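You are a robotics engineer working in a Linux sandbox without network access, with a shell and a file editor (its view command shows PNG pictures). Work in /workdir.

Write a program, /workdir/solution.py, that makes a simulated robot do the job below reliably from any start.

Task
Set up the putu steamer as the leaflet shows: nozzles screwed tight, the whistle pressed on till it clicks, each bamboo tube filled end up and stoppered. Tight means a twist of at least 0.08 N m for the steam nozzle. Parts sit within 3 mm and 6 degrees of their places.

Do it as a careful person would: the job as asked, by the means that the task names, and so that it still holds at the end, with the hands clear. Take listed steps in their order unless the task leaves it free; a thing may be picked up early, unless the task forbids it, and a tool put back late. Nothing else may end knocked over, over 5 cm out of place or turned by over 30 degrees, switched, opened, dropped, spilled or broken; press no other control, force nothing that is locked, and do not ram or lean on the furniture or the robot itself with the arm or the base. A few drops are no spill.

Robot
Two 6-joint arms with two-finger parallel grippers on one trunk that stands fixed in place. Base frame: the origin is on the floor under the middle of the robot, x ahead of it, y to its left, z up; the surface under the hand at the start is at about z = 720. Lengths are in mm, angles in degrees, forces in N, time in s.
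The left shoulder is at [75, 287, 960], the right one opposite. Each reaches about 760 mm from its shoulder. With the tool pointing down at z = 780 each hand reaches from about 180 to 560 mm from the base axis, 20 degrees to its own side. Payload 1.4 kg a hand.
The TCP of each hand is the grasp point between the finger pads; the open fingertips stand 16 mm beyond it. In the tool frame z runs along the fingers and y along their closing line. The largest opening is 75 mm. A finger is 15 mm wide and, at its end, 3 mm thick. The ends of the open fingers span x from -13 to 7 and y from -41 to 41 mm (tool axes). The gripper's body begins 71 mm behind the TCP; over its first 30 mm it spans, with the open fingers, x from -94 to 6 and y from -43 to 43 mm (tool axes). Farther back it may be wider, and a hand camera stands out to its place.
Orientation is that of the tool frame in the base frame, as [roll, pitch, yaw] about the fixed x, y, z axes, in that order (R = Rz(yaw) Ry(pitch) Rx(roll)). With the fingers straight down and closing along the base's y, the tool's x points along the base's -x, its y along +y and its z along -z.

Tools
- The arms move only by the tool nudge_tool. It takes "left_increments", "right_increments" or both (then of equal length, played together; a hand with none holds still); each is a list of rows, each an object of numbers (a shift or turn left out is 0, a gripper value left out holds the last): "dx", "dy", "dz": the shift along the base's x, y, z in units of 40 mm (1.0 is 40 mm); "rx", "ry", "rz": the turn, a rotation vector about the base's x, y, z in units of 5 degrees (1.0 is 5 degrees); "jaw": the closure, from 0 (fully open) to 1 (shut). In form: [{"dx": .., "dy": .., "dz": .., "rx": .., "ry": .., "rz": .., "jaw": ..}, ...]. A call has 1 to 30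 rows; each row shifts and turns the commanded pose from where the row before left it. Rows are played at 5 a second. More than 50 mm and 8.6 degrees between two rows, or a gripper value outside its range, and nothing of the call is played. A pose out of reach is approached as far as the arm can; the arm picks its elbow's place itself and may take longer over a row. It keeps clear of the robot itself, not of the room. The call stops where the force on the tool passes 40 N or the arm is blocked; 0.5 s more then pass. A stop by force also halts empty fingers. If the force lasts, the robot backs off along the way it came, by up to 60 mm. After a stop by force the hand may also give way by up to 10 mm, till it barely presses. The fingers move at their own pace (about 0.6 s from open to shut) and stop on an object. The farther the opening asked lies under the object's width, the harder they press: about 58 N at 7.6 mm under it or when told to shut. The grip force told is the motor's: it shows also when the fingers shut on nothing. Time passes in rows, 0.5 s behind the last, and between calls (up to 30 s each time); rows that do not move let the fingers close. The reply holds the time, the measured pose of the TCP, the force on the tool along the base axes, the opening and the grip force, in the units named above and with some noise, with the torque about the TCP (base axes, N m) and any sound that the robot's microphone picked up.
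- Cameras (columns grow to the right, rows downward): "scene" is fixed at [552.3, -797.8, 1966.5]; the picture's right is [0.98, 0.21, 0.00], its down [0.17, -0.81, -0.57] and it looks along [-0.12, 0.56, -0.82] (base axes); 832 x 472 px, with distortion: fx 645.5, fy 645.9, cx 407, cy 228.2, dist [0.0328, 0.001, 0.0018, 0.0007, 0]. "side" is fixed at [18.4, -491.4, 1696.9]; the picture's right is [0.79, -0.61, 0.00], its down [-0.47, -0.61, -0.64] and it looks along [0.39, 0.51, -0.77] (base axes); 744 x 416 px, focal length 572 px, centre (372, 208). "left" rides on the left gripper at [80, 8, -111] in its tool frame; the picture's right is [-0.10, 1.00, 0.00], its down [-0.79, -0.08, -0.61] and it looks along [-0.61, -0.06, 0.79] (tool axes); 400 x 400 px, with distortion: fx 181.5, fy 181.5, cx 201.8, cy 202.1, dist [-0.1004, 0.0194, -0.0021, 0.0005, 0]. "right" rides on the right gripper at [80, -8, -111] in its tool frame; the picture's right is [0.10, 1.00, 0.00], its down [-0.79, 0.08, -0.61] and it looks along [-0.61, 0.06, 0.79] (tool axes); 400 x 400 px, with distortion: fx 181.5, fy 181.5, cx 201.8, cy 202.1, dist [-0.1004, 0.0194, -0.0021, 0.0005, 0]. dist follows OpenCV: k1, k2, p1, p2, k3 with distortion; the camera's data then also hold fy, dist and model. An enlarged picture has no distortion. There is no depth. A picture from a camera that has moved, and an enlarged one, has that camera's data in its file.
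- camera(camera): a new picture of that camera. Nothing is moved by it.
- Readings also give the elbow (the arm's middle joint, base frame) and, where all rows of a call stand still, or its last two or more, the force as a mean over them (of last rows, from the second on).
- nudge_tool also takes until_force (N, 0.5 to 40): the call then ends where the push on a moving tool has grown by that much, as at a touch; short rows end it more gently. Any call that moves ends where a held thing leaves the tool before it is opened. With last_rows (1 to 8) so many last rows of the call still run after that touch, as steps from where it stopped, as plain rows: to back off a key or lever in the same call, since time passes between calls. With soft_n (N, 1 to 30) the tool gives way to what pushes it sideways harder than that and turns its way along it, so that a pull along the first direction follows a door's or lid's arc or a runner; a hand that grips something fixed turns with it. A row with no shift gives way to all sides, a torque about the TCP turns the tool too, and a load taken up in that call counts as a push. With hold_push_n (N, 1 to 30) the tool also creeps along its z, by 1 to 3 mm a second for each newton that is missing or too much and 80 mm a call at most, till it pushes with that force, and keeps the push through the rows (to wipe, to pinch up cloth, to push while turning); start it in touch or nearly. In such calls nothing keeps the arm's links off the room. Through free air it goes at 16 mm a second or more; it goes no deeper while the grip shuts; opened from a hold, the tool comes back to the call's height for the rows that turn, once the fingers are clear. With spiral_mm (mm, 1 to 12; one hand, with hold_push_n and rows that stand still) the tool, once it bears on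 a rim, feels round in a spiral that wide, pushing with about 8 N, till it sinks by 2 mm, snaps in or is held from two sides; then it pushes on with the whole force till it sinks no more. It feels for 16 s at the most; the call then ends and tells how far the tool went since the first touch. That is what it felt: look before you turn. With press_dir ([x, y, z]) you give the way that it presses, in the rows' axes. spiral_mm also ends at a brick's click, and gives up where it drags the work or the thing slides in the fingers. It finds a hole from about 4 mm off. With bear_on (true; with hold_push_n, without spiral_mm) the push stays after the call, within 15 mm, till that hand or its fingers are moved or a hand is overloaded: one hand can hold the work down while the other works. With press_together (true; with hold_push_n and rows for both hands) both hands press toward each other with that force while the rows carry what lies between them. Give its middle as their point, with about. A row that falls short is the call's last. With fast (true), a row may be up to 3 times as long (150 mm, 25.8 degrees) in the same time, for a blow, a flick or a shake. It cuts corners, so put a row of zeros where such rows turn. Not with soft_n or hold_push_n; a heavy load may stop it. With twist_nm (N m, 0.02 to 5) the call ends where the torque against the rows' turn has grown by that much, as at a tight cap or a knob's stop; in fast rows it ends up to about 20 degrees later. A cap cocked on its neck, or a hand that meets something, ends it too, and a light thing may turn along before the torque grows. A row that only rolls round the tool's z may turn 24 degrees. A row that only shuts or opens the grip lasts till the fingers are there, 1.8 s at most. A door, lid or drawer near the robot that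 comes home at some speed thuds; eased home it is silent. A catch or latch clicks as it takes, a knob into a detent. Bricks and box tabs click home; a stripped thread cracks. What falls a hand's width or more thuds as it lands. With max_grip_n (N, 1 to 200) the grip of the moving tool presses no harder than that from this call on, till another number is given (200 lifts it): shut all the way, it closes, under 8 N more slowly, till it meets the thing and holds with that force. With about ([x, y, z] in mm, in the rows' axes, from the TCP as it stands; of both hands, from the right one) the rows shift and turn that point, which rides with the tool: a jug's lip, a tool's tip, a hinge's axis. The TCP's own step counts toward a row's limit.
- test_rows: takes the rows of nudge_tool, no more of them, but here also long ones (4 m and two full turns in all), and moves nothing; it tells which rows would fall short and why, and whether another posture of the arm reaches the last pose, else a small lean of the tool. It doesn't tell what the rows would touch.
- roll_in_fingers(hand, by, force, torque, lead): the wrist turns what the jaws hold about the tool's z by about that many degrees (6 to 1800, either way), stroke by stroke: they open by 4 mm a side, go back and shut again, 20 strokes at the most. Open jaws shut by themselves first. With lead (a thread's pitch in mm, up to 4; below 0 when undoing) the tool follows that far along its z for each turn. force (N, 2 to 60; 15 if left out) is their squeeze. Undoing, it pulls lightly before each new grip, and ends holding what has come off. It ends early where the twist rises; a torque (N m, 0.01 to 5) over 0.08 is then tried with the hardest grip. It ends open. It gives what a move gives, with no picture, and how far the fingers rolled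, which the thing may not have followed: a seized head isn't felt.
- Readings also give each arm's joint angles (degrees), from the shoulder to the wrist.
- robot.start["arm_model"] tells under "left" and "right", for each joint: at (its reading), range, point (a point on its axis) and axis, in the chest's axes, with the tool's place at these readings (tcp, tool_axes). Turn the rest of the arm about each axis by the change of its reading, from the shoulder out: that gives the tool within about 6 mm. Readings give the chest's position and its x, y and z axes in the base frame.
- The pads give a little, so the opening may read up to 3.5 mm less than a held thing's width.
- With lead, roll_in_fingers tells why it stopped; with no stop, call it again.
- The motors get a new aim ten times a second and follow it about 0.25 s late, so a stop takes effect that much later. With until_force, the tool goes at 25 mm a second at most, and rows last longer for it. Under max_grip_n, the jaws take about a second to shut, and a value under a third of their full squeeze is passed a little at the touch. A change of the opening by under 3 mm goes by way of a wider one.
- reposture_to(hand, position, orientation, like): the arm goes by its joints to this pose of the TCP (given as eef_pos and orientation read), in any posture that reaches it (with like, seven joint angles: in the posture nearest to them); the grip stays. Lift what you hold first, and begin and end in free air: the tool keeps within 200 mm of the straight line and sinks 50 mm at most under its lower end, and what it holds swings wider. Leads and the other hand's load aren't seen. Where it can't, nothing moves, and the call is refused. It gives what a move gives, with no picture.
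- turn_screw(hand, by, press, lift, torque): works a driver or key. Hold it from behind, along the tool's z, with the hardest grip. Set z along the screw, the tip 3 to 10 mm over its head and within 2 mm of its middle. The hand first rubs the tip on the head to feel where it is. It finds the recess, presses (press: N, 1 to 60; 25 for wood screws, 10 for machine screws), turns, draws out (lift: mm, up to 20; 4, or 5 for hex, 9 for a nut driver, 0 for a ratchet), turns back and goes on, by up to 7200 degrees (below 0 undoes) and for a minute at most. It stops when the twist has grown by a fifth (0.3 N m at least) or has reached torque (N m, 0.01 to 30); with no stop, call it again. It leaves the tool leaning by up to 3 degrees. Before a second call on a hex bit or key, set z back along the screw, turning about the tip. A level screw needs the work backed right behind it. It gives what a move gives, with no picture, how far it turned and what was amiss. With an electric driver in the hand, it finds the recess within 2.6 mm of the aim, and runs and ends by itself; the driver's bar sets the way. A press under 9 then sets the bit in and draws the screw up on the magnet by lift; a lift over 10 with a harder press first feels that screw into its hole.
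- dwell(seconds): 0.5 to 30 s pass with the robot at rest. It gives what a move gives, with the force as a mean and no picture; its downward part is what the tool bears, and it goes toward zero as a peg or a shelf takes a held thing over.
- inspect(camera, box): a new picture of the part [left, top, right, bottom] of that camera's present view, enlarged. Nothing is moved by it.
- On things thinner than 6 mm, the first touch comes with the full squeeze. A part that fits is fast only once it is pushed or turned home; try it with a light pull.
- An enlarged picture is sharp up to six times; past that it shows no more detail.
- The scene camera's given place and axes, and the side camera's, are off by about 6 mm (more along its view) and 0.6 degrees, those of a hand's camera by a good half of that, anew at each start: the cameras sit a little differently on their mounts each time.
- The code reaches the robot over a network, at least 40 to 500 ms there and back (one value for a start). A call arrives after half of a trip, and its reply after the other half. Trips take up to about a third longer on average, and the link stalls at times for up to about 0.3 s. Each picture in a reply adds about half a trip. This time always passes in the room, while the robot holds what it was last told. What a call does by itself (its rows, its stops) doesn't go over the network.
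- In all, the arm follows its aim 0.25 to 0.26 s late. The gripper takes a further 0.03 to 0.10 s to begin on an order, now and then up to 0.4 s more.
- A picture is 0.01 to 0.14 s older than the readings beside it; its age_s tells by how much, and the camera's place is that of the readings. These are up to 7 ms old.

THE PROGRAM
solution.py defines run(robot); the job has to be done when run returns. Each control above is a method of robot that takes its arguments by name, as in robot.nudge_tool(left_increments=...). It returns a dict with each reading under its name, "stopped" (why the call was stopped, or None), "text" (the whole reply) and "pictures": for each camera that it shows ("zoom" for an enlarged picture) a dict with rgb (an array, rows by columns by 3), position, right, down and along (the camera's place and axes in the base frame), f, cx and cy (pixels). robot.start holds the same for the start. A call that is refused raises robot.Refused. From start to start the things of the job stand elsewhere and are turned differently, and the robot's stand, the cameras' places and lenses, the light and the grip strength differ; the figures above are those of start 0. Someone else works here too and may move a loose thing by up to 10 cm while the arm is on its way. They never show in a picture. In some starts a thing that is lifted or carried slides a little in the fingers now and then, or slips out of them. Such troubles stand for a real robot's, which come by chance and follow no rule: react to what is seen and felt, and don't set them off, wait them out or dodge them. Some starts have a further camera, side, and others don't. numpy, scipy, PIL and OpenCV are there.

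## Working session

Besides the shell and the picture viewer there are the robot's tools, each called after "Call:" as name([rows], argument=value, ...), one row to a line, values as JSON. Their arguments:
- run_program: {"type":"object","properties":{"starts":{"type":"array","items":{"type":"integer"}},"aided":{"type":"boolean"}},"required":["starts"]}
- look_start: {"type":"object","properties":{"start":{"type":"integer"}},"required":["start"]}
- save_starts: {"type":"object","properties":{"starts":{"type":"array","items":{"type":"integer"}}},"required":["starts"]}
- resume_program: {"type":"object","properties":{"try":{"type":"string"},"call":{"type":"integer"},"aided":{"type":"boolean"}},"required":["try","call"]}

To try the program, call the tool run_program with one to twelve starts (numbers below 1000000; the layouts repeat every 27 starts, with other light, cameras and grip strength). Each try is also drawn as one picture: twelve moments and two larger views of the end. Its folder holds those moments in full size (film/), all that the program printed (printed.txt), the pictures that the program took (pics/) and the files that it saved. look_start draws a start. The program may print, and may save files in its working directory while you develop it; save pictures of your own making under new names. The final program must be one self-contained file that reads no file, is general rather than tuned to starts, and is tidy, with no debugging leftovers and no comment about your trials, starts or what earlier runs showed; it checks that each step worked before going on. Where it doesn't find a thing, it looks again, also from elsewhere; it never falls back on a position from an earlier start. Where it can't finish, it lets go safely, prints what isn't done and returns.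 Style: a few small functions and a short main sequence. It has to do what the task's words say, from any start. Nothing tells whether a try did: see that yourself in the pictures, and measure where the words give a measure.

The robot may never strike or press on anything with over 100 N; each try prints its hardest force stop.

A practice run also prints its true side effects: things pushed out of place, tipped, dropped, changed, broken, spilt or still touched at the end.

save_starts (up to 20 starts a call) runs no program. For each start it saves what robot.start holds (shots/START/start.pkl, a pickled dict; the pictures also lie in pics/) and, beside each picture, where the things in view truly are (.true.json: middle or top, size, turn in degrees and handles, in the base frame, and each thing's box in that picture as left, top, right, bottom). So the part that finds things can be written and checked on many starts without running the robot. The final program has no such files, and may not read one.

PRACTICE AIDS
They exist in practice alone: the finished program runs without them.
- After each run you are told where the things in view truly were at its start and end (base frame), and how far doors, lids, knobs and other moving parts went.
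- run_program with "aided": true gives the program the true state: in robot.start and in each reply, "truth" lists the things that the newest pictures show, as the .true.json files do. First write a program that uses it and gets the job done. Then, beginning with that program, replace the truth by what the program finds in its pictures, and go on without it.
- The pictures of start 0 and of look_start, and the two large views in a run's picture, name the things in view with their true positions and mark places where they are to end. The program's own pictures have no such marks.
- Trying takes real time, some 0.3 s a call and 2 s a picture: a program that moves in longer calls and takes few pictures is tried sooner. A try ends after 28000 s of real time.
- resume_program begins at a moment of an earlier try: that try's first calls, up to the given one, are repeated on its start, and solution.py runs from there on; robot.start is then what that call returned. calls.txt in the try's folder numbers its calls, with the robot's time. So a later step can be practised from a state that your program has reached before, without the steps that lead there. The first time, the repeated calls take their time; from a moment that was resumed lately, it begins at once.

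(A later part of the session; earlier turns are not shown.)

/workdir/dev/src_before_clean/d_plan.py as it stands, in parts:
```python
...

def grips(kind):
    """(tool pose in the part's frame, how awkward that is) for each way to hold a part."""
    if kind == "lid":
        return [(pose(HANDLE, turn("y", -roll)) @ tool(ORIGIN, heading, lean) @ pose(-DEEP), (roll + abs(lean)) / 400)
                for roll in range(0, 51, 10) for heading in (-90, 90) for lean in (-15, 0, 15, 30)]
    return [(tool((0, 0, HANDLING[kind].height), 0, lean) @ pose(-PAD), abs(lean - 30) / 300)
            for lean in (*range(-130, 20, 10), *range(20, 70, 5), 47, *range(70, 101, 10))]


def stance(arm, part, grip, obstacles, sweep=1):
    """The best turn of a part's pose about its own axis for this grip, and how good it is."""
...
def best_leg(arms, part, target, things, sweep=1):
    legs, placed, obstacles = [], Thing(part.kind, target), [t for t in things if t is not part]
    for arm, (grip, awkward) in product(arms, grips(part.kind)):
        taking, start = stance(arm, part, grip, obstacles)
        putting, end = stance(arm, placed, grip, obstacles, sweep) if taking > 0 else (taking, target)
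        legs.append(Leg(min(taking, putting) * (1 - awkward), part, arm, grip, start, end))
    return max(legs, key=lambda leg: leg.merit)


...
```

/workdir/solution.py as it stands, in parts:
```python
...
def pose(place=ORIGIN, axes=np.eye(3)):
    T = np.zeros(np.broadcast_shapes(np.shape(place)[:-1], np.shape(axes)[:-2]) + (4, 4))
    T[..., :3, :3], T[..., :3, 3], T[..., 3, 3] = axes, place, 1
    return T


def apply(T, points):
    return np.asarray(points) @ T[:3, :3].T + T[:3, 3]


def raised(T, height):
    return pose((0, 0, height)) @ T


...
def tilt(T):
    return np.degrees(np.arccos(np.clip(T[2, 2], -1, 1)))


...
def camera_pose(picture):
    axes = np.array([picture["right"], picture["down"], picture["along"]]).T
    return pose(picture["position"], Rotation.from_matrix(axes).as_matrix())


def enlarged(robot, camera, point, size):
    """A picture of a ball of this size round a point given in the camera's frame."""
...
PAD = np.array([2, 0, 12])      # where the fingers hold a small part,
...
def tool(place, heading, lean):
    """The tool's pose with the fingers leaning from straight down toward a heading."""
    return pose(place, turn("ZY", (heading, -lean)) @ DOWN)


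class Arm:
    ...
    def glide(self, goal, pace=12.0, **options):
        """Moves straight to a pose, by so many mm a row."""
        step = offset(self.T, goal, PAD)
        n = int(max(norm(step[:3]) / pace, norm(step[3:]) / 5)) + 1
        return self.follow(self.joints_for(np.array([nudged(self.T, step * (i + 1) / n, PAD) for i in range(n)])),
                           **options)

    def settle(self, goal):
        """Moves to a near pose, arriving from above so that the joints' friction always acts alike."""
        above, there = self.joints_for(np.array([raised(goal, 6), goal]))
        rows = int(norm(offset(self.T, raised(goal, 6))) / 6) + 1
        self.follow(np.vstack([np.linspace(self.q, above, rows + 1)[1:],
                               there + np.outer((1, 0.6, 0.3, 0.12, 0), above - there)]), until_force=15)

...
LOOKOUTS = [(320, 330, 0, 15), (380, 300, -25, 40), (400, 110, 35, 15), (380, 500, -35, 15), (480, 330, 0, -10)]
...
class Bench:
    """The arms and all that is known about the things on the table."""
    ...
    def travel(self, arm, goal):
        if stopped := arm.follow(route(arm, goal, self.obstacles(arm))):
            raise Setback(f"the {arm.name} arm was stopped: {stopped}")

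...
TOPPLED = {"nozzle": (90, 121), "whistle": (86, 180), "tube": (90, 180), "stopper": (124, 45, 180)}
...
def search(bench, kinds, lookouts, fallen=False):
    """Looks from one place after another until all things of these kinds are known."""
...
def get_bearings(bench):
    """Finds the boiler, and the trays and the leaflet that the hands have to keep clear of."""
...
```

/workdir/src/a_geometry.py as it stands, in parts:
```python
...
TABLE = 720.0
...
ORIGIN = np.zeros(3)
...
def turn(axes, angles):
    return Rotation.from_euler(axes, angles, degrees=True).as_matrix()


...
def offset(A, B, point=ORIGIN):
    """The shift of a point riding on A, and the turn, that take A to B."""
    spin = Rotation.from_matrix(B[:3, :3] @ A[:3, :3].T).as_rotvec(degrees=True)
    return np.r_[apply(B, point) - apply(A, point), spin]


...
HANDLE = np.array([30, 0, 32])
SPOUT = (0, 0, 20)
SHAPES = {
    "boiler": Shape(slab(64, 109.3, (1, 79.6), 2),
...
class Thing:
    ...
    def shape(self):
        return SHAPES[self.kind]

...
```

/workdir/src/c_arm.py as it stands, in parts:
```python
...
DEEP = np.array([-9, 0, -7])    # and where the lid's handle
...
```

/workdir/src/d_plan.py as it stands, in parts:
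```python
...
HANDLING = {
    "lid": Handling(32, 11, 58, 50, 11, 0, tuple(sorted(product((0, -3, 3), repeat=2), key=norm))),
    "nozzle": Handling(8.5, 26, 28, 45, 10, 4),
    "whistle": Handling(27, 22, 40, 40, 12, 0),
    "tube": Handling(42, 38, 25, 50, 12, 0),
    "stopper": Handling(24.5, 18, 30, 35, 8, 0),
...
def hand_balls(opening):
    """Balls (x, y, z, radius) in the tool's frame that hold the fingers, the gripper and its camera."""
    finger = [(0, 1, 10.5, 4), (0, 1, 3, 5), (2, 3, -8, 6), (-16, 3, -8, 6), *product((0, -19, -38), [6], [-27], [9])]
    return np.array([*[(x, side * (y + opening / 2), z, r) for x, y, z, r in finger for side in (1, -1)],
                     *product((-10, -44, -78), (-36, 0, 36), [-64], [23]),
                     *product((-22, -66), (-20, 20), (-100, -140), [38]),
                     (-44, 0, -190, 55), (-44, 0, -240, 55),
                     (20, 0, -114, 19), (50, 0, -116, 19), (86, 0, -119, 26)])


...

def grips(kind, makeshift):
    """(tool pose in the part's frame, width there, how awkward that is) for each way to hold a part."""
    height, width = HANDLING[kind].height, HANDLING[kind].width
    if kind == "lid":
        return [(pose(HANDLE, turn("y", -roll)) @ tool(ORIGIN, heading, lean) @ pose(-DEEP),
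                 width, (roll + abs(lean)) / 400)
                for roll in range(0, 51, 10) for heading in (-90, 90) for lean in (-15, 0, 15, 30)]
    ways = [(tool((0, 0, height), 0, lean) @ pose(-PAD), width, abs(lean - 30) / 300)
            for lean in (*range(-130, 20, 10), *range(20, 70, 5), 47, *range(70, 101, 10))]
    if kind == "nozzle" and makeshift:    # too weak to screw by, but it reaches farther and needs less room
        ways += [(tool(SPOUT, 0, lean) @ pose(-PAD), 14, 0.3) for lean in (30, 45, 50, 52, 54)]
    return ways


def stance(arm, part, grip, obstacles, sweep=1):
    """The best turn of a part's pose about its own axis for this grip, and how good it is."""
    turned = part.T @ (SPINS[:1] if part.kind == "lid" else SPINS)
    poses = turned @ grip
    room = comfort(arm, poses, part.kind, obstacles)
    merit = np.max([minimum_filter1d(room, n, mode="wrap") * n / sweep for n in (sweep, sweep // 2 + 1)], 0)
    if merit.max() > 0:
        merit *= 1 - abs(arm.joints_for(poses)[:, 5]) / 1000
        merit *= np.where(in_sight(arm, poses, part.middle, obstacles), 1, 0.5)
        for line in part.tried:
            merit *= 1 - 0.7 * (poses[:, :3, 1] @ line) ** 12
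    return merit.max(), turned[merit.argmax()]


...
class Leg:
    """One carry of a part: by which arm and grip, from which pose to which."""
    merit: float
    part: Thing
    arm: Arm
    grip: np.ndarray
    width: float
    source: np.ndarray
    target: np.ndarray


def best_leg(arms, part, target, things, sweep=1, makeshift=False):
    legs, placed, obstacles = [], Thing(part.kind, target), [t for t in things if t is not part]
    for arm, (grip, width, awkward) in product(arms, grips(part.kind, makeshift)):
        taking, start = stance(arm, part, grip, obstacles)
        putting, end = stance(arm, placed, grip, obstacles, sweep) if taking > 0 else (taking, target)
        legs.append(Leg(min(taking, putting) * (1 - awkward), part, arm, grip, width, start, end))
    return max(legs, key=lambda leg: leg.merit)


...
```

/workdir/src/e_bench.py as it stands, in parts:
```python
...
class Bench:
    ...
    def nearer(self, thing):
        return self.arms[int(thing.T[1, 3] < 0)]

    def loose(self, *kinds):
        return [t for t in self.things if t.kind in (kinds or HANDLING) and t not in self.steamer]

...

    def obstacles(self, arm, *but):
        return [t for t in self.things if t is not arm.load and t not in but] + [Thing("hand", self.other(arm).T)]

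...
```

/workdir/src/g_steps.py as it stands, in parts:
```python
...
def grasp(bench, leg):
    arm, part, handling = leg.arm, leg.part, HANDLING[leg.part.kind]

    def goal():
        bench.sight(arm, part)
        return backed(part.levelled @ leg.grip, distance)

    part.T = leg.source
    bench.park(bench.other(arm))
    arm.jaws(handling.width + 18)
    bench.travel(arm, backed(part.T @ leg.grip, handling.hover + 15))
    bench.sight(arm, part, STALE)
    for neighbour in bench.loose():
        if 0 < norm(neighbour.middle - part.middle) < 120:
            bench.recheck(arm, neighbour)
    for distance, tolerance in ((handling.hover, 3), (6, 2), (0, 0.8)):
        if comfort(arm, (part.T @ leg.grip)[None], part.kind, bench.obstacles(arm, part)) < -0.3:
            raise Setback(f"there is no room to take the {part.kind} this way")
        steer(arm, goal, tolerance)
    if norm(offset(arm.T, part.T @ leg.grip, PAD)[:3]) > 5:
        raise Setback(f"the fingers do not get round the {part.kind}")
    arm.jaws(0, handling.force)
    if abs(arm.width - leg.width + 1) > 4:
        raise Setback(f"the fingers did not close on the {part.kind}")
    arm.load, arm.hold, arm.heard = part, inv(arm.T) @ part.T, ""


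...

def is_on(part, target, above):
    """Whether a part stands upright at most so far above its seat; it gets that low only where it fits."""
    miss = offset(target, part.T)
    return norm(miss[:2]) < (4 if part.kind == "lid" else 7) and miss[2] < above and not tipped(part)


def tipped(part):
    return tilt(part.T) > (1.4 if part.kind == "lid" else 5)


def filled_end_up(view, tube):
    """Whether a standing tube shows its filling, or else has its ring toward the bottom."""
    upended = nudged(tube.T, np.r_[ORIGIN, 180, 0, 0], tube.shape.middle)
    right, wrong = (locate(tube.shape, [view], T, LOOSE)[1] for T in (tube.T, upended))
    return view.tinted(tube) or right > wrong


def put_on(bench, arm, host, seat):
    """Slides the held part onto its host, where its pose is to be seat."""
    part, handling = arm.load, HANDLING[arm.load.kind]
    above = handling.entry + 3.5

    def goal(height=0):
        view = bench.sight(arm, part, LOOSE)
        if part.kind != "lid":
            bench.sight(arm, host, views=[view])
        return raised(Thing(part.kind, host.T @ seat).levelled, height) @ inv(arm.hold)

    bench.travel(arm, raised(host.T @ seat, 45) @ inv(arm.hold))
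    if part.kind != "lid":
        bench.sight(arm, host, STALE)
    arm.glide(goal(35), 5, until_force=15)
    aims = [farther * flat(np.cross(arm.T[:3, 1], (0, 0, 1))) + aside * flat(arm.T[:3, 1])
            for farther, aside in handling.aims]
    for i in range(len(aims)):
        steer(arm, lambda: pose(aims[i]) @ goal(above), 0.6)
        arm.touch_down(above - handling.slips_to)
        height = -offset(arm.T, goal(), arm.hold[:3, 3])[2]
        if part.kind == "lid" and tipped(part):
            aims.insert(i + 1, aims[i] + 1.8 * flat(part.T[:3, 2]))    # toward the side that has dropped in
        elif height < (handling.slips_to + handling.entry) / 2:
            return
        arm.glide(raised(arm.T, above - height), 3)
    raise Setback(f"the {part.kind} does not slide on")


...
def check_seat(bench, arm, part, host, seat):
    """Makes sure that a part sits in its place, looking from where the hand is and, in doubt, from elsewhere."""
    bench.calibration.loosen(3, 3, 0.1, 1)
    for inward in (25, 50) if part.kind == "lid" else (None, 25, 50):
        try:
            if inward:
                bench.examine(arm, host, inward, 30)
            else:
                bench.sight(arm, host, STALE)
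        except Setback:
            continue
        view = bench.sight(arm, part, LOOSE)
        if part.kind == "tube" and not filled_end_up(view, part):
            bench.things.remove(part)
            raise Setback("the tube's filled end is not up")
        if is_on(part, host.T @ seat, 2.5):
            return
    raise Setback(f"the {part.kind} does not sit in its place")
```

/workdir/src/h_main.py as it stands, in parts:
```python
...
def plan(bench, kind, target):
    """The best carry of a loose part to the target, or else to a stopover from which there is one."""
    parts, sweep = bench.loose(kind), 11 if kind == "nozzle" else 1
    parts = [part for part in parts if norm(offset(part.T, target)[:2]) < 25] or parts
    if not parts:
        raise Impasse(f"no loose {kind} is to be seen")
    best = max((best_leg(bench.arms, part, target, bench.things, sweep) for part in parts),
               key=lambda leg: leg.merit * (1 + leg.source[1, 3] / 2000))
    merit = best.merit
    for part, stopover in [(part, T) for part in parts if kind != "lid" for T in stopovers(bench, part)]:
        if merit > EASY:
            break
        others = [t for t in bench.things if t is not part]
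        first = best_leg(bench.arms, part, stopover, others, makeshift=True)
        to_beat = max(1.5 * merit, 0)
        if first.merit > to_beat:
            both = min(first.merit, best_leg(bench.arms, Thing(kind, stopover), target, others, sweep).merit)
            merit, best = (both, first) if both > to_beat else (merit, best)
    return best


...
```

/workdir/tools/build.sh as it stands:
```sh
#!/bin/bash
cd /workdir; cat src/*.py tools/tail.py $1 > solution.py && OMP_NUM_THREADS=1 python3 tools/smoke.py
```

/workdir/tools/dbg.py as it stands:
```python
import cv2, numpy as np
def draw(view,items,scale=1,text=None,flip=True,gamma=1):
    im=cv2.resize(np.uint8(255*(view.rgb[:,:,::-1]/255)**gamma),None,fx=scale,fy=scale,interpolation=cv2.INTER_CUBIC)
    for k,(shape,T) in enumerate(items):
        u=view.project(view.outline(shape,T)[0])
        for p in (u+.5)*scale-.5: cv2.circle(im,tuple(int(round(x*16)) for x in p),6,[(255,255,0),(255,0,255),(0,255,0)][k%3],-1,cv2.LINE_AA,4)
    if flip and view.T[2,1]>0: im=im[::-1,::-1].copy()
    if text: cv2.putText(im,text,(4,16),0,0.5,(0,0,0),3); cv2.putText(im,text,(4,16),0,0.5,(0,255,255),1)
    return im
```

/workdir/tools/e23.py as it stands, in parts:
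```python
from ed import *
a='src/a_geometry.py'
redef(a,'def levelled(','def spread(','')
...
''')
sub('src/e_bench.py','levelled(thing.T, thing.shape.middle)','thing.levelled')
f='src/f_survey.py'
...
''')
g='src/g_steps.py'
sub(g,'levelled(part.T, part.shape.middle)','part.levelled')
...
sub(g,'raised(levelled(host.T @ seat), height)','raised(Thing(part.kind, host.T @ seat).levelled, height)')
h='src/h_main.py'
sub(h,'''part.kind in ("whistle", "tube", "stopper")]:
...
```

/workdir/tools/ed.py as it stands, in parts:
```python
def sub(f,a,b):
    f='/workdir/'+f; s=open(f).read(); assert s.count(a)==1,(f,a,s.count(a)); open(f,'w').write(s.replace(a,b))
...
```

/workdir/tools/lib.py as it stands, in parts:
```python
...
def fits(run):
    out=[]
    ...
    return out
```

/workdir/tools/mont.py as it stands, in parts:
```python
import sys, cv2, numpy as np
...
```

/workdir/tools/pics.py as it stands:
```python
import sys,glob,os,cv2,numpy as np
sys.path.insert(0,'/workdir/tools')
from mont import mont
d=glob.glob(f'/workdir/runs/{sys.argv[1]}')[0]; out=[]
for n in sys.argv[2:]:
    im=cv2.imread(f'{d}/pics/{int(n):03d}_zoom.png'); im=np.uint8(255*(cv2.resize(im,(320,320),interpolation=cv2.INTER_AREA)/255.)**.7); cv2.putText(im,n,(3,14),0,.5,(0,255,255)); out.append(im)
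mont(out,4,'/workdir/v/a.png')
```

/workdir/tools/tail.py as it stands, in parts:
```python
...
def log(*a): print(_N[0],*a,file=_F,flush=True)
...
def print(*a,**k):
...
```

```bash
cd /workdir; cat > tools/lg.sh <<'E'
#!/bin/bash
# lg.sh run from to [width]
awk -v a=$2 -v b=$3 '$1>=a && $1<=b' /workdir/runs/$1/log.txt | grep -v learn | sed "s/ M\[[^]]*\]//; s/ sd\[[^]]*\]//; s/  */ /g; s/ -\?0\. -\?0\. -\?0\. \?\]/]/; s/{'stopped': 'row \([0-9]*\) ([a-z ]*): the force on the tool changed.*/STOP\1/; s/ t[0-9]* / /; s/ g[0-9.]* / /" | cut -c1-${4:-150}
E
chmod +x tools/lg.sh; tools/lg.sh 027_start22 188 234 120 | grep -v "n8 \|n9 "; echo; tools/lg.sh 027_start22 286 307 120| grep -v "n8 \|n9 "; echo; tools/lg.sh 027_start22 687 700 130; python3 - <<'E'
import pickle
L=pickle.load(open('/workdir/v/layouts.pkl','rb'))
print({(t['name'],tuple(t['size'])) for n in range(27) for t in L[n] if 'tray' in t['name']})
E
```

```text
188 mv l n3 [0 0 0 0 0 0] max_g=58 -> [574. 365.2 759.2] F[-1.1 0.1 0.8] w11.0 
189 mv l n7 [ 0. 0. 25.] -> [572.2 365.8 777.9] F[ 0.2 -0. -4.1] w11.0 
190 see lid q0.81 at[542.1 355.6 752.6] tilt1.6 d[ 0.4 -1. -0.7 0.4 -0.4 0.4]
191 mv l n21 [-185.8 -341.8 94.9 6.2 -3.3 70.8] -> [384.7 24.3 876.8] F[ 0.4 -0.7 -2.4] w11.0 
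192 see lid q0.81 at[385. -8.7 851.5] tilt0.8 d[-0.4 -0.2 -0.3 -0.3 0.1 0.1]
193 mv l n5 [ 1.5 -0. -13.7 -0.6 -0.5 0. ] until=15 -> [386.3 24.4 864.2] F[-0.3 -0.2 -2.3] w11.0 
194 see lid q0.81 at[387.3 -8.9 838.9] tilt0.2 d[-0.2 -0.4 -0.3]
195 mv l n10 [ -0.5 -0.1 -21.2] until=15 -> [386.1 24.3 842.3] F[-1.1 1. -2.9] w11.0 
196 see lid q0.81 at[387.1 -8.9 817.2] tilt0.3 d[-0.3 -0.3 -0. -0.1 -0.2 -0. ]
197 mv l n30 [ -0. 0. -21.7] until=5 -> [386.5 24.1 836.7] F[ 2.2 -1.9 0.7] w11.0 STOP8
198 mv l n24 [ -0. 0. -17.1] until=6 -> [386.8 23.5 835.6] F[ 1.2 -1.7 -1.7] w11.0 STOP5
199 mv l n23 [ -0. 0. -16.] until=8 -> [387.4 23.4 834.8] F[-2.8 2. -1.1] w11.0 STOP8
200 see lid q0.81 at[389.2 -7.9 807.9] tilt4.2 d[ 0.2 0.8 -2.3 4.2 -1. 0.4]
200 MISSED lid
201 mv l n6 [ 0. -0. 9.5] -> [387.2 24.2 839.4] F[ 0.4 -0.5 -4.3] w11.0 
202 see lid q0.82 at[389.4 -6.7 812.2] tilt4.5 d[-0.2 -0.1 -0.6 0.2 -0.2 -0.2]
204 see lid q0.83 at[386.3 -9.3 822. ] tilt0.6 d[-0.3 -0.3 -0.2 -0.1 0.2 -0.1]
206 see lid q0.83 at[386.5 -9.7 818.6] tilt0.7 d[-0.1 -0.3 -0.2 0.2 0. -0.1]
208 see lid q0.82 at[386.2 -10.9 816.9] tilt0.6 d[-0.3 -0.6 -0.3 0. 0.1 -0.1]
209 mv l n30 [ -0. 0. -21.7] until=5 -> [385.9 20.6 835.1] F[-2.6 2.5 -1. ] w11.0 STOP14
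210 mv l n22 [ -0. 0. -15.7] until=6 -> [386. 20.5 835.2] F[-1.1 1.9 -1.1] w11.0 STOP2
211 see lid q0.83 at[387.2 -10.8 808.7] tilt3.3 d[-0.2 0.5 -1.6 2.8 0.1 0.1]
211 MISSED lid
212 mv l n5 [ 0. -0. 8.5] -> [384.2 21.4 838.9] F[ 0.1 -0.3 -4.5] w11.0 
213 see lid q0.82 at[385.5 -9.7 812.7] tilt3.6 d[-0.1 -0.2 0. 0.1 0.2 -0. ]
215 see lid q0.82 at[387.2 -11.9 821.6] tilt0.5 d[-0.4 -0.6 -0.6 0.1 0.2 -0. ]
217 see lid q0.83 at[385.6 -12. 817. ] tilt0.4 d[ 0.1 -0.4 -0.6 -0.1 0. -0.1]
219 see lid q0.83 at[385.5 -11.8 817.2] tilt0.5 d[ 0. -0.5 -0.7 0.1 0. -0. ]
221 see lid q0.82 at[387.3 -12.2 818.2] tilt0.4 d[-0.4 -0.5 -0.3 -0.1 0.2 -0.1]
223 see lid q0.83 at[385.2 -13. 817.9] tilt0.5 d[-0.2 -0.3 -0.3 0.1 0.1 -0.1]
225 see lid q0.82 at[386.4 -12.8 817.4] tilt0.5 d[-0.5 -0.1 -0.3 -0. 0.1 -0.1]
226 mv l n30 [ -0. 0. -21.7] until=5 -> [385.7 19.8 832.8] F[ 1.3 -1.3 3.2] w10.9 STOP17
227 mv l n19 [ -0. 0. -13.] until=6 -> [384.9 19.6 831.7] F[ 0.8 -1.8 -0.7] w11.0 STOP3
228 mv l n17 [ -0. 0. -11.9] until=8 -> [384.3 18.6 828.1] F[-0.8 -0.1 2.8] w11.0 STOP12
229 see lid q0.82 at[386.2 -13.6 802.9] tilt0.8 d[-0.2 0. -0.7 0.6 -0.6 0.1]
230 mv l n3 [0 0 0 0 0 0] max_g=200 -> [384.4 18.6 828.2] F[-0.2 0.1 0. ] w29.0 
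231 mv l n11 [-0.6 -2.1 49.9] -> [383.4 17.3 874.9] F[ 0.4 -0.1 -1.3] w29.0 
232 mv l n17 [-81.7 191.3 -10.3 -38.8 -25.3 -45.3] -> [301.6 207.5 866.1] F[-0.8 0.1 0.9] w29.0 
233 see boiler q0.79 at[382.4 -10.2 712.7] tilt1.4 d[-3.5 -1. -7.5 -0.4 1.4 1. ]
234 see lid q0.73 at[383.7 -11.6 799.6] tilt1.5 d[-2.4 1.8 -3.3 1.4 -0.5 -0.4]
234 AFTER lid [-0.2 -1. -1.7 2. -0.9 0.2] False

286 mv l n5 [ 0.6 0.9 -11.2 0. 0.2 0.3] until=15 -> [377.4 25. 867.6] F[ 1. -1.1 -2.8] w10.7 
287 see lid q0.85 at[382.1 -5.8 840. ] tilt0.1 d[-0.4 -0.2 -0.1 0. 0.1 -0.1]
288 mv l n10 [ 1.4 -1.2 -22.1] until=15 -> [378.4 23.7 847. ] F[-0. 0. -2.1] w10.7 
289 see lid q0.86 at[383.2 -6.6 819.2] tilt0.4 d[-0. 0.1 -0.2 -0. -0. -0.1]
291 see lid q0.85 at[382.9 -7.5 817. ] tilt0.3 d[-0.3 -0.5 -0.4 0. 0.1 -0. ]
293 see lid q0.85 at[384. -6.1 819.2] tilt0.1 d[-0. -0.3 -0.4 -0.1 0.1 -0. ]
295 see lid q0.86 at[382.7 -5.8 817. ] tilt0.3 d[-0.3 -0.5 0.2 0.3 -0.1 -0.1]
297 see lid q0.85 at[383.2 -7.8 819. ] tilt0.1 d[-0.5 -0.5 -0.2 -0.3 0.2 -0. ]
299 see lid q0.85 at[383.8 -6.2 817.6] tilt0.3 d[-0.4 -0.2 -0.1 0.2 -0. 0. ]
300 mv l n30 [ 0.3 -0.2 -21.7] until=5 -> [378. 24.7 836.6] F[-0.1 0.5 -0.3] w10.7 STOP15
301 mv l n20 [ 0.2 -0.1 -14.] until=6 -> [377.5 23.7 836.6] F[-2.9 2.3 0.6] w10.7 STOP4
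302 see lid q0.85 at[381. -6.5 809. ] tilt0.9 d[-0.4 -0.4 0. 0.3 0.6 -0.1]
303 mv l n3 [0 0 0 0 0 0] max_g=200 -> [377.6 24. 836.8] F[ 0.7 -0.3 0.5] w28.6 
304 mv l n11 [-0.8 0.1 50.] -> [376.8 24.2 884.8] F[ 0.4 0. -0.9] w28.6 
305 mv l n18 [-79.6 186.1 -22.9 -47. -41.3 -39.9] -> [298. 210.3 862.2] F[ 1.2 0.4 -0.2] w28.6 
306 see boiler q0.75 at[381. -11.1 717.7] tilt0.9 d[-1.5 -4.4 -2.8 0.2 0.9 -0.4]
307 see lid q0.68 at[377.8 -6.3 809.9] tilt1.0 d[-3.4 0.2 0.9 1. -0. -0.2]
307 AFTER lid [-4.2 5.4 7.5 0.8 -0.4 0.5] False

687 mv l n20 [ 362.9 -64. -197.6 -2.6 -29.5 -10.7] -> [679.8 267.3 805.7] F[0.1 0.1 1.1] w43.7 
688 see nozzle q0.78 at[683.1 269. 717.5] tilt0.5 d[-3.5 2.3 6.4 0.5 0.2 -0.2]
689 see nozzle q0.75 at[682.7 269.1 717.8] tilt0.6 d[-0.4 0.1 0.4 0.5 0.2 -0. ]
690 mv l n9 [-4.8 2.6 -9.3] until=15 -> [673.7 269.2 795.9] F[-0.6 -0.1 0.2] w43.7 
691 see nozzle q0.73 at[682.8 270.5 718.4] tilt0.5 d[0. 1.4 0.6 0.5 0.1 0. ]
692 see nozzle q0.75 at[682.8 270.6 718.4] tilt0.6 d[ 0. 0. -0. 0.5 0.3 -0. ]
693 mv l n13 [ 2. 2.3 -38.1] until=15 -> [676. 271.2 758.3] F[ 0.6 -0.3 0.8] w43.7 
694 see nozzle q0.73 at[682.2 270.7 718.1] tilt0.6 d[-0.6 0.1 -0.3 0.6 0.1 0. ]
695 see nozzle q0.75 at[682.2 270.6 718.2] tilt0.6 d[ 0. -0. 0. 0.6 0.1 0. ]
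696 mv l n8 [-0.8 0.4 -6.4] until=15 -> [675.4 271.9 752.6] F[-0.7 -0.4 0.6] w43.7 
697 see nozzle q0.78 at[682. 271.3 718.3] tilt0.5 d[-0.3 0.6 0.1 0.5 0. 0. ]
698 mv l n3 [0 0 0 0 0 0] max_g=28 -> [677.1 272.4 752.8] F[-1. -0.3 1.1] w13.8 
699 mv l n3 [0 0 0 0 0 0] max_g=28 -> [677.1 272.4 752.9] F[-1. -0.2 2. ] w13.8 
700 mv l n7 [-0.4 0. 25.] -> [677.2 271.8 767.6] F[-0.3 0.3 -0.4] w0.0 {'stopped': 'row 5 (left hand): the held thing left the too
700 PRINT Trying again: the nozzle slipped out of the fingers.
{('red bamboo tray', (340.0, 175.0, 12.0)), ('red putu tray', (340.0, 175.0, 12.0))}
```

```bash
cd /workdir; cat > tools/x8.py <<'E'

def experiment(robot):
    bench=Bench(robot); get_bearings(bench); search(bench,['lid'],LOOKOUTS[:1]); search(bench,TOPPLED,LOOKOUTS[:1])
    for arm,place,heading in ((bench.arms[1],(520,-600,0),-33),):
      for lean in (58,66,75):
        T=tool(np.array(place)+(0,0,830),heading,lean)@pose(-PAD); bench.travel(arm,T)
        ball=lambda:apply(arm.T,(86,0,-119))
        arm.settle(raised(arm.T,755-ball()[2]))
        for k in range(12):
            st=arm.glide(raised(arm.T,-3),.8,until_force=6); log('CAM',lean,'ball',ball(),'pad',apply(arm.T,PAD),'tilt',round(180-tilt(arm.T),1),'w',arm.weight,bool(st))
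            if apply(arm.T,PAD)[2]<728 or arm.weight<-4: break
        r=robot.camera(camera='scene'); p=r['pictures']['scene']; C=camera_pose(p); enlarged(robot,'scene',apply(inv(C),ball()),250)
        p=robot.start['pictures']['side']; enlarged(robot,'side',apply(inv(camera_pose(p)),ball()),250)
        arm.glide(raised(arm.T,60))
E
cat src/*.py tools/tail.py tools/x8.py > solution.py
```

```text
(no output)
```

Call:
run_program(starts=[25], aided=true)

```text
start 25: the program ran to its end; ended at 259 s after 181 calls; force stops 0; side effects: none; picture: runs/028_start25/film.png
truly, at the start (base frame, mm): putu boiler middle [566.0, -6.0, 760.0], turned -90.0 degrees; boiler lid middle [551.0, 348.0, 750.0], turned -89.0 degrees; bamboo tube middle [406.0, -178.0, 752.0], turned 143.0 degrees; wooden stopper middle [497.0, -206.0, 740.0], turned -90.0 degrees; bamboo tube middle [577.0, -284.0, 756.0], turned -90.0 degrees; wooden stopper middle [497.0, -284.0, 740.0], turned -90.0 degrees; bamboo tube middle [570.0, -383.0, 756.0], turned -45.0 degrees; wooden stopper middle [497.0, -362.0, 740.0], turned -90.0 degrees; steam nozzle middle [414.0, 144.0, 733.0], turned 130.0 degrees; steam nozzle middle [755.0, 232.0, 733.0], turned 145.0 degrees; steam nozzle middle [455.0, 11.0, 733.0], turned -155.0 degrees; steam whistle middle [371.0, -303.0, 738.0], turned -129.0 degrees; red putu tray middle [552.0, 303.0, 726.0], turned -89.0 degrees; red bamboo tray middle [543.0, -316.0, 726.0], turned -90.0 degrees
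truly, at the end (base frame, mm): putu boiler middle [566.0, -6.0, 760.0], turned -90.0 degrees; boiler lid middle [551.0, 348.0, 750.0], turned -89.0 degrees; bamboo tube middle [406.0, -178.0, 752.0], turned 143.0 degrees; wooden stopper middle [497.0, -206.0, 740.0], turned -90.0 degrees; bamboo tube middle [577.0, -284.0, 756.0], turned -90.0 degrees; wooden stopper middle [497.0, -284.0, 740.0], turned -90.0 degrees; bamboo tube middle [570.0, -383.0, 756.0], turned -45.0 degrees; wooden stopper middle [497.0, -362.0, 740.0], turned -90.0 degrees; steam nozzle middle [414.0, 144.0, 733.0], turned 130.0 degrees; steam nozzle middle [755.0, 232.0, 733.0], turned 145.0 degrees; steam nozzle middle [455.0, 11.0, 733.0], turned -155.0 degrees; steam whistle middle [371.0, -303.0, 738.0], turned -129.0 degrees; red bamboo tray middle [543.0, -316.0, 726.0], turned -90.0 degrees; red putu tray middle [552.0, 303.0, 726.0], turned -89.0 degrees; mixer bowl middle [842.0, -775.0, 1031.0], turned -90.0 degrees; press stand middle [842.0, -775.0, 767.0], turned -90.0 degrees
```

```bash
cd /workdir; grep -E "CAM|Error|line" runs/028_start25/log.txt | sed 's/  */ /g' | cut -c1-120; ls runs/028_start25/pics | grep zoom.png | sort -n | tail -6
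```

```text
142 CAM 58 ball [ 388.5 -514.6 751.1] pad [ 518.7 -599.8 751.8] tilt 57.6 w -1.2 False
143 CAM 58 ball [ 388.4 -514.3 748.2] pad [ 518.6 -599.5 748.9] tilt 57.6 w -0.7 False
144 CAM 58 ball [ 387.9 -514.2 745.2] pad [ 518.1 -599.4 745.6] tilt 57.5 w -1.7 False
145 CAM 58 ball [ 387.5 -514.3 743. ] pad [ 517.6 -599.7 743.4] tilt 57.5 w -2.3 False
146 CAM 58 ball [ 387.9 -514.4 739.8] pad [ 518.1 -599.6 740.5] tilt 57.6 w -1.2 False
147 CAM 58 ball [ 388.1 -514.1 736.9] pad [ 518.4 -599.3 737.6] tilt 57.6 w -1.5 False
148 CAM 58 ball [ 387.8 -513.8 733.8] pad [ 518. -599.1 734.5] tilt 57.6 w -1.4 False
149 CAM 58 ball [ 388. -514.3 731.8] pad [ 518.2 -599.5 732.2] tilt 57.5 w -7.2 False
156 CAM 66 ball [ 389.5 -514.5 752.2] pad [ 518.6 -598.6 774. ] tilt 65.4 w -1.1 False
157 CAM 66 ball [ 390.1 -514.1 749.7] pad [ 519.2 -598.2 771.5] tilt 65.4 w -1.1 False
158 CAM 66 ball [ 390. -514.3 746.6] pad [ 519.2 -598.2 768.7] tilt 65.5 w -1.2 False
159 CAM 66 ball [ 389.7 -514. 743.5] pad [ 518.9 -598. 765.2] tilt 65.4 w -0.5 False
160 CAM 66 ball [ 389.2 -514. 741.1] pad [ 518.4 -597.9 762.8] tilt 65.4 w -1.1 False
161 CAM 66 ball [ 389.1 -514. 738. ] pad [ 518.2 -598.1 759.8] tilt 65.4 w -1.2 False
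162 CAM 66 ball [ 389.4 -513.6 735.3] pad [ 518.5 -597.7 757.1] tilt 65.4 w -1.5 False
163 CAM 66 ball [ 389.9 -513.6 733.3] pad [ 519. -597.7 755.1] tilt 65.4 w -4.6 False
170 CAM 75 ball [ 394.2 -518.8 753.2] pad [ 518.7 -600.1 799.1] tilt 74.5 w -1.5 False
171 CAM 75 ball [ 394.6 -518.6 750.5] pad [ 519. -599.8 796.9] tilt 74.7 w -1.1 False
172 CAM 75 ball [ 394.2 -519. 747.3] pad [ 518.8 -600.2 793.3] tilt 74.5 w -1.3 False
173 CAM 75 ball [ 394.4 -518.8 744.3] pad [ 518.8 -600.1 790.5] tilt 74.6 w -1.6 False
174 CAM 75 ball [ 394.1 -518.9 742.4] pad [ 518.6 -599.9 788.6] tilt 74.6 w -1.4 False
175 CAM 75 ball [ 394.1 -519.1 739.2] pad [ 518.5 -600.4 785.1] tilt 74.5 w -2.3 False
176 CAM 75 ball [ 394.1 -518.9 735.7] pad [ 518.5 -600.2 781.8] tilt 74.6 w -1.8 False
177 CAM 75 ball [ 394.7 -518.4 734.7] pad [ 519.1 -599.4 781.2] tilt 74.7 w -4.4 True
177_zoom.png
178_zoom.png
192_zoom.png
193_zoom.png
207_zoom.png
208_zoom.png
```

```bash
cd /workdir; python3 tools/pics.py '028*' 177 178 207 208
```

```text
(no output)
```

View /workdir/v/a.png

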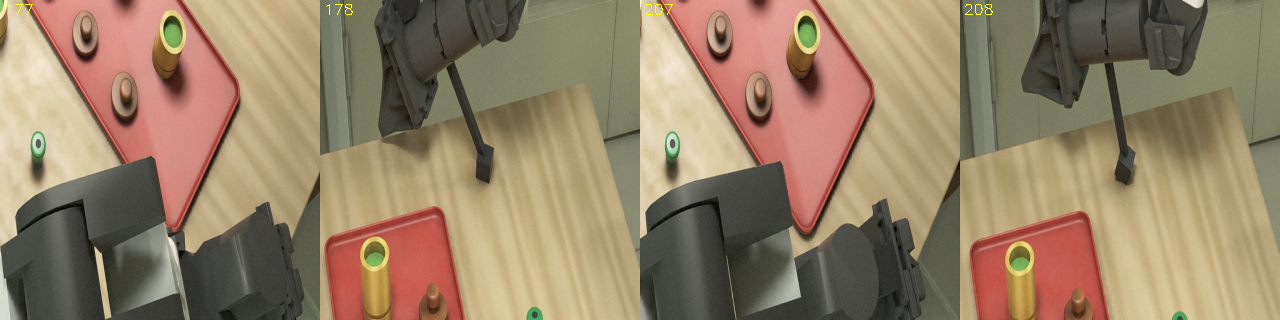

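```bash
cd /workdir; python3 - <<'E'
import glob,re
for f in sorted(glob.glob('runs/0[12][0-9]_*/log.txt')):
    if int(f.split('/')[-2][:3])<16: continue
    z0=None;out=[];prev='';
    for l in open(f):
        if 'PLAN lid' in l: z0=float(l.split()[-1].strip(']') or l.split()[-2])
        elif 'PLAN' in l: z0=None
        m=re.search(r'see lid q\S+ at\[(.*?)\] tilt(\S+)',l)
        if z0 and m and re.search(r'until=(5|6|8|10) ',prev): out.append(f"({float(m[1].split()[2])-z0:.1f},{m[2]})")
        if z0 and 'MISSED' in l: out[-1]+='x'
        if z0 and 'AFTER lid' in l: out.append('A'+l.split('[')[1].split()[2])
        prev=l
    if out: print(f[5:-8].replace('_start',':'),*out,end=' | ')
E
```

```text
017:30 (9.8,2.1)x (9.9,2.3)x (5.8,0.5)x (5.4,0.6)x (6.1,0.3)x (5.7,0.4)x (5.9,0.1)x (6.0,0.2)x (6.3,0.3)x (6.2,0.4)x (6.0,0.2)x (6.2,0.2)x (6.2,0.4)x (6.0,0.5)x (6.0,0.3)x (5.9,0.1)x (10.2,2.1)x (10.8,1.8)x (10.4,2.3)x (5.8,0.3)x | 017:33 (14.2,0.3)x (14.4,0.4)x (15.1,1.0)x (11.9,2.5)x (10.2,2.1)x (10.1,2.4)x (10.0,2.2)x (5.9,0.1)x (5.9,0.2)x (5.8,0.2)x (5.9,0.2)x (6.2,0.2)x (6.2,0.3)x (5.9,0.2)x (5.9,0.3)x (6.0,0.2)x (10.2,2.1)x (6.1,0.2)x (6.0,0.4)x (6.0,0.4)x (10.1,2.2)x (6.1,0.2)x (6.0,0.3)x (6.0,0.3)x (10.4,2.1)x (6.3,0.3)x (6.0,0.4)x (6.1,0.4)x (10.4,2.0)x (6.1,0.3)x (6.0,0.3)x (5.9,0.3)x | 017:34 (4.5,0.4)x (4.6,0.7)x (8.6,1.7)x (4.2,1.4)x (8.9,0.0)x (3.7,0.8) A-0.4 | 017:36 (3.2,0.8) A-0.7 | 019:29 (7.3,3.7)x (7.5,2.1)x (7.8,2.1)x (3.7,0.2) A0.2 | 019:30 (14.6,0.9)x (8.3,0.4) A-0.6 | 019:32 (14.4,0.7)x (14.5,0.1)x (14.9,0.1)x (15.6,0.9)x (9.5,0.5)x (10.0,0.3)x (9.9,0.2)x (10.9,0.7)x (9.7,0.4)x (9.5,0.4)x (9.9,0.2)x (9.4,0.4)x (10.0,0.1)xx (9.6,0.3)x (9.7,0.3)x (10.8,0.7)x (9.7,0.4)x (10.0,0.4)x (10.1,0.2)x (9.7,0.2)x (9.6,0.1)x (8.3,1.6)x (5.3,2.0)x (9.8,0.2)x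 (9.9,0.4)x (9.4,0.4)x (9.6,0.6)x (9.4,0.4)x (10.2,0.2)x (9.4,0.2)x (9.3,1.3)x | 019:33 (7.3,0.3) A-1.3 | 019:36 (11.1,2.4)x (10.8,3.2)x (11.0,2.6)x (12.1,1.3)x (10.2,1.4)x (9.5,1.7)x (10.4,1.2)x (8.2,3.3)x (8.9,1.9)x (10.5,1.9)x (11.4,1.6)x (8.8,1.9)x (9.0,1.8)x (9.5,1.7)x (6.3,1.6)x (8.5,2.0)x (8.1,3.1)x (8.7,2.3)x (7.6,4.0)x (1.5,0.7) A-0.4 | 020:57 (1.1,0.5) A-1.1 | 020:58 (4.3,2.0)x (4.5,3.6)x (4.3,2.0)x (4.3,2.0)x (0.5,0.0) A-0.6 | 020:59 (1.3,1.3) A-1.9 | 021:37 (2.2,0.8) A-0.2 | 022:14 (-0.3,0.2) A-1.3 | 022:15 (0.6,0.5) A-0.5 | 022:16 (1.9,0.3) A-1.3 | 022:17 (4.3,3.3)x (0.4,0.5) A-0.5 | 022:18 (1.6,0.7) A-0.8 | 022:19 (1.3,0.4) A-0.9 | 026:25 (2.8,0.5) A-0.4 | 027:21 (1.2,0.7) A-0.3 | 027:22 (4.8,4.2)x (5.6,3.3)x (-0.2,0.8) A-1.7 A-2.3 (5.6,0.9) A7.5 A6.9 (4.4,3.5)x (-0.4,0.3) A-1.8 | 027:23 (5.4,4.1)x (5.2,2.6)x (1.1,0.6) A-2.4 | 027:25 (2.4,0.4) A-0.6 | 
```

```bash
cd /workdir/tools; python3 - <<'E'
from ed import *
sub('src/a_geometry.py','SPOUT = (0, 0, 20)\n','')
s=open('/workdir/src/d_plan.py').read()
a=s.index('def grips('); b=s.index('def stance(')
s=s[:a]+'''def grips(kind):
    """(tool pose in the part's frame, how awkward that is) for each way to hold a part."""
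    if kind == "lid":
        return [(pose(HANDLE, turn("y", -roll)) @ tool(ORIGIN, heading, lean) @ pose(-DEEP), (roll + abs(lean)) / 400)
                for roll in range(0, 51, 10) for heading in (-90, 90) for lean in (-15, 0, 15, 30)]
    return [(tool((0, 0, HANDLING[kind].height), 0, lean) @ pose(-PAD), abs(lean - 30) / 300)
            for lean in (*range(-130, 20, 10), *range(20, 70, 5), 47, 52, 53, *range(70, 101, 10))]


'''+s[b:]
s=s.replace('''    grip: np.ndarray
    width: float
''','''    grip: np.ndarray
''').replace(', makeshift=False','').replace('(grip, width, awkward) in product(arms, grips(part.kind, makeshift))','(grip, awkward) in product(arms, grips(part.kind))').replace('grip, width, start','grip, start').replace('(86, 0, -119, 26)','(79, 0, -125, 26)')
open('/workdir/src/d_plan.py','w').write(s)
sub('src/g_steps.py','leg.width','handling.width')
sub('src/h_main.py',', makeshift=True','')
redef
s=open('/workdir/src/g_steps.py').read()
a=s.index('def is_on('); b=s.index('def filled_end_up(')
s=s[:a]+'''def is_on(part, seat, above):
    """Whether a part is nowhere more than so far above its seat; it gets that low only where it fits."""
    miss = offset(seat, part.T)
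    return norm(miss[:2]) < 7 and miss[2] + np.radians(tilt(part.T)) * part.shape.size / 4 < above


'''+s[b:]
s=s.replace('and tipped(part):','and tilt(part.T) > 1.4:').replace('host.T @ seat, 2.5)','host.T @ seat, 2.8)')
open('/workdir/src/g_steps.py','w').write(s)
sub('src/e_bench.py','''    def obstacles(self, arm, *but):''','''    def ground(self):
        """Brings up what seems sunk into the table, along the line of sight, where a measurement is least sure."""
        for thing in self.loose("tray", *HANDLING):
            arm = self.nearer(thing)
            ray = (arm.T @ arm.mount)[:3, 3] - thing.middle
            sunk = TABLE - apply(thing.levelled, thing.shape.corners)[:, 2].min()
            thing.T = pose(ray / ray[2] * max(sunk, 0)) @ thing.levelled

    def obstacles(self, arm, *but):''')
sub('src/h_main.py','''    parts, sweep = bench.loose(kind)''','''    bench.ground()
    parts, sweep = bench.loose(kind)''')
E
grep -n tipped ../src/*.py; export OMP_NUM_THREADS=1; seq 0 26 | xargs -n1 -P2 python3 t14.py | sort -n | cut -d' ' -f1,4-9
```

```text
0 lil33:72 nol30:90 nol35:95 nol30:96 whr40:92 tur52:84
1 lil25:78 nol30:97 nol30:92 nor30:91 whr30:99 tur35:92
2 lil33:79 nol30:97 nor30:94 nor30:93 whr30:96 tur35:93
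3 lil25:76 nol30:97 nol30:98 nol52:68 whr60:56 tul50:87
4 lil33:76 nol30:93 nor30:92 nor52:77 whr30:99 tur30:92
5 lil52:74 nol50:90 nol45:50 nor45:87 whr45:93 tur52:89
6 lil20:80 nol40:95 nol30:97 nol35:89 whr40:94 tul47:86
7 lil42:76 nol30:90 nor40:89 nor30:89 whr40:96 tur40:92
8 lil40:78 nol30:96 nol45:87 nor30:97 whr30:97 tur35:93
9 lil33:74 nol30:92 nol35:97 nol30:87 whr53:89 tul35:93
10 lil25:74 nol47:93 nol30:98 nol30:89 whr45:82 tul40:91
11 lil50:77 nol35:93 nor47:89 nor35:94 whr35:89 tur45:90
12 lil42:74 nol30:94 nor30:96 nor52:76 whr30:99 tur30:96
13 lil50:77 nol40:94 nol50:87 nor45:86 whr40:95 tur45:91
14 lil20:80 nol25:93 nol25:95 nol30:97 whl53:75 tul30:98
15 lil20:76 nol30:97 nol30:96 nor30:94 whr35:96 tur40:88
16 lil40:79 nol30:97 nor30:93 nor30:97 whr35:97 tur35:92
17 lil33:72 nol30:97 nol30:87 nol30:95 whr35:94 tul40:90
18 lil33:74 nol47:94 nol30:98 nol35:96 whr55:63 tul40:93
19 lil40:78 nol25:92 nol35:92 nor30:97 whr30:99 tur35:91
20 lil42:73 nol40:88 nol40:51 nol50:47 whr40:95 tur45:87
21 lil42:76 nol40:93 nol50:87 nor40:60 whr55:90 tur40:92
22 lil18:80 nol30:77 nol30:84 nol35:65 whr30:96 tur30:88
23 lil10:75 nol25:91 nol30:95 nol30:92 whr45:88 tur35:84
24 lil30:78 nol30:97 nol30:95 nol35:86 whr53:89 tur40:89
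25 lil50:76 nol35:95 nor45:89 nol53:18@755,232 whr35:92 tur40:91
26 lil40:79 nol30:98 nol40:93 nor40:90 whr40:87 tur50:88
```

```bash
cd /workdir; tools/build.sh | tail -1 | cut -c1-200
```

```text
['452 PRINT Trying again: the nozzle does not sit in its place.', '465 PRINT Stopping: a nozzle could not be put on.', '465 PRINT Not put on: nozzle, nozzle, nozzle, whistle, tube, tube, tube, stopper
```

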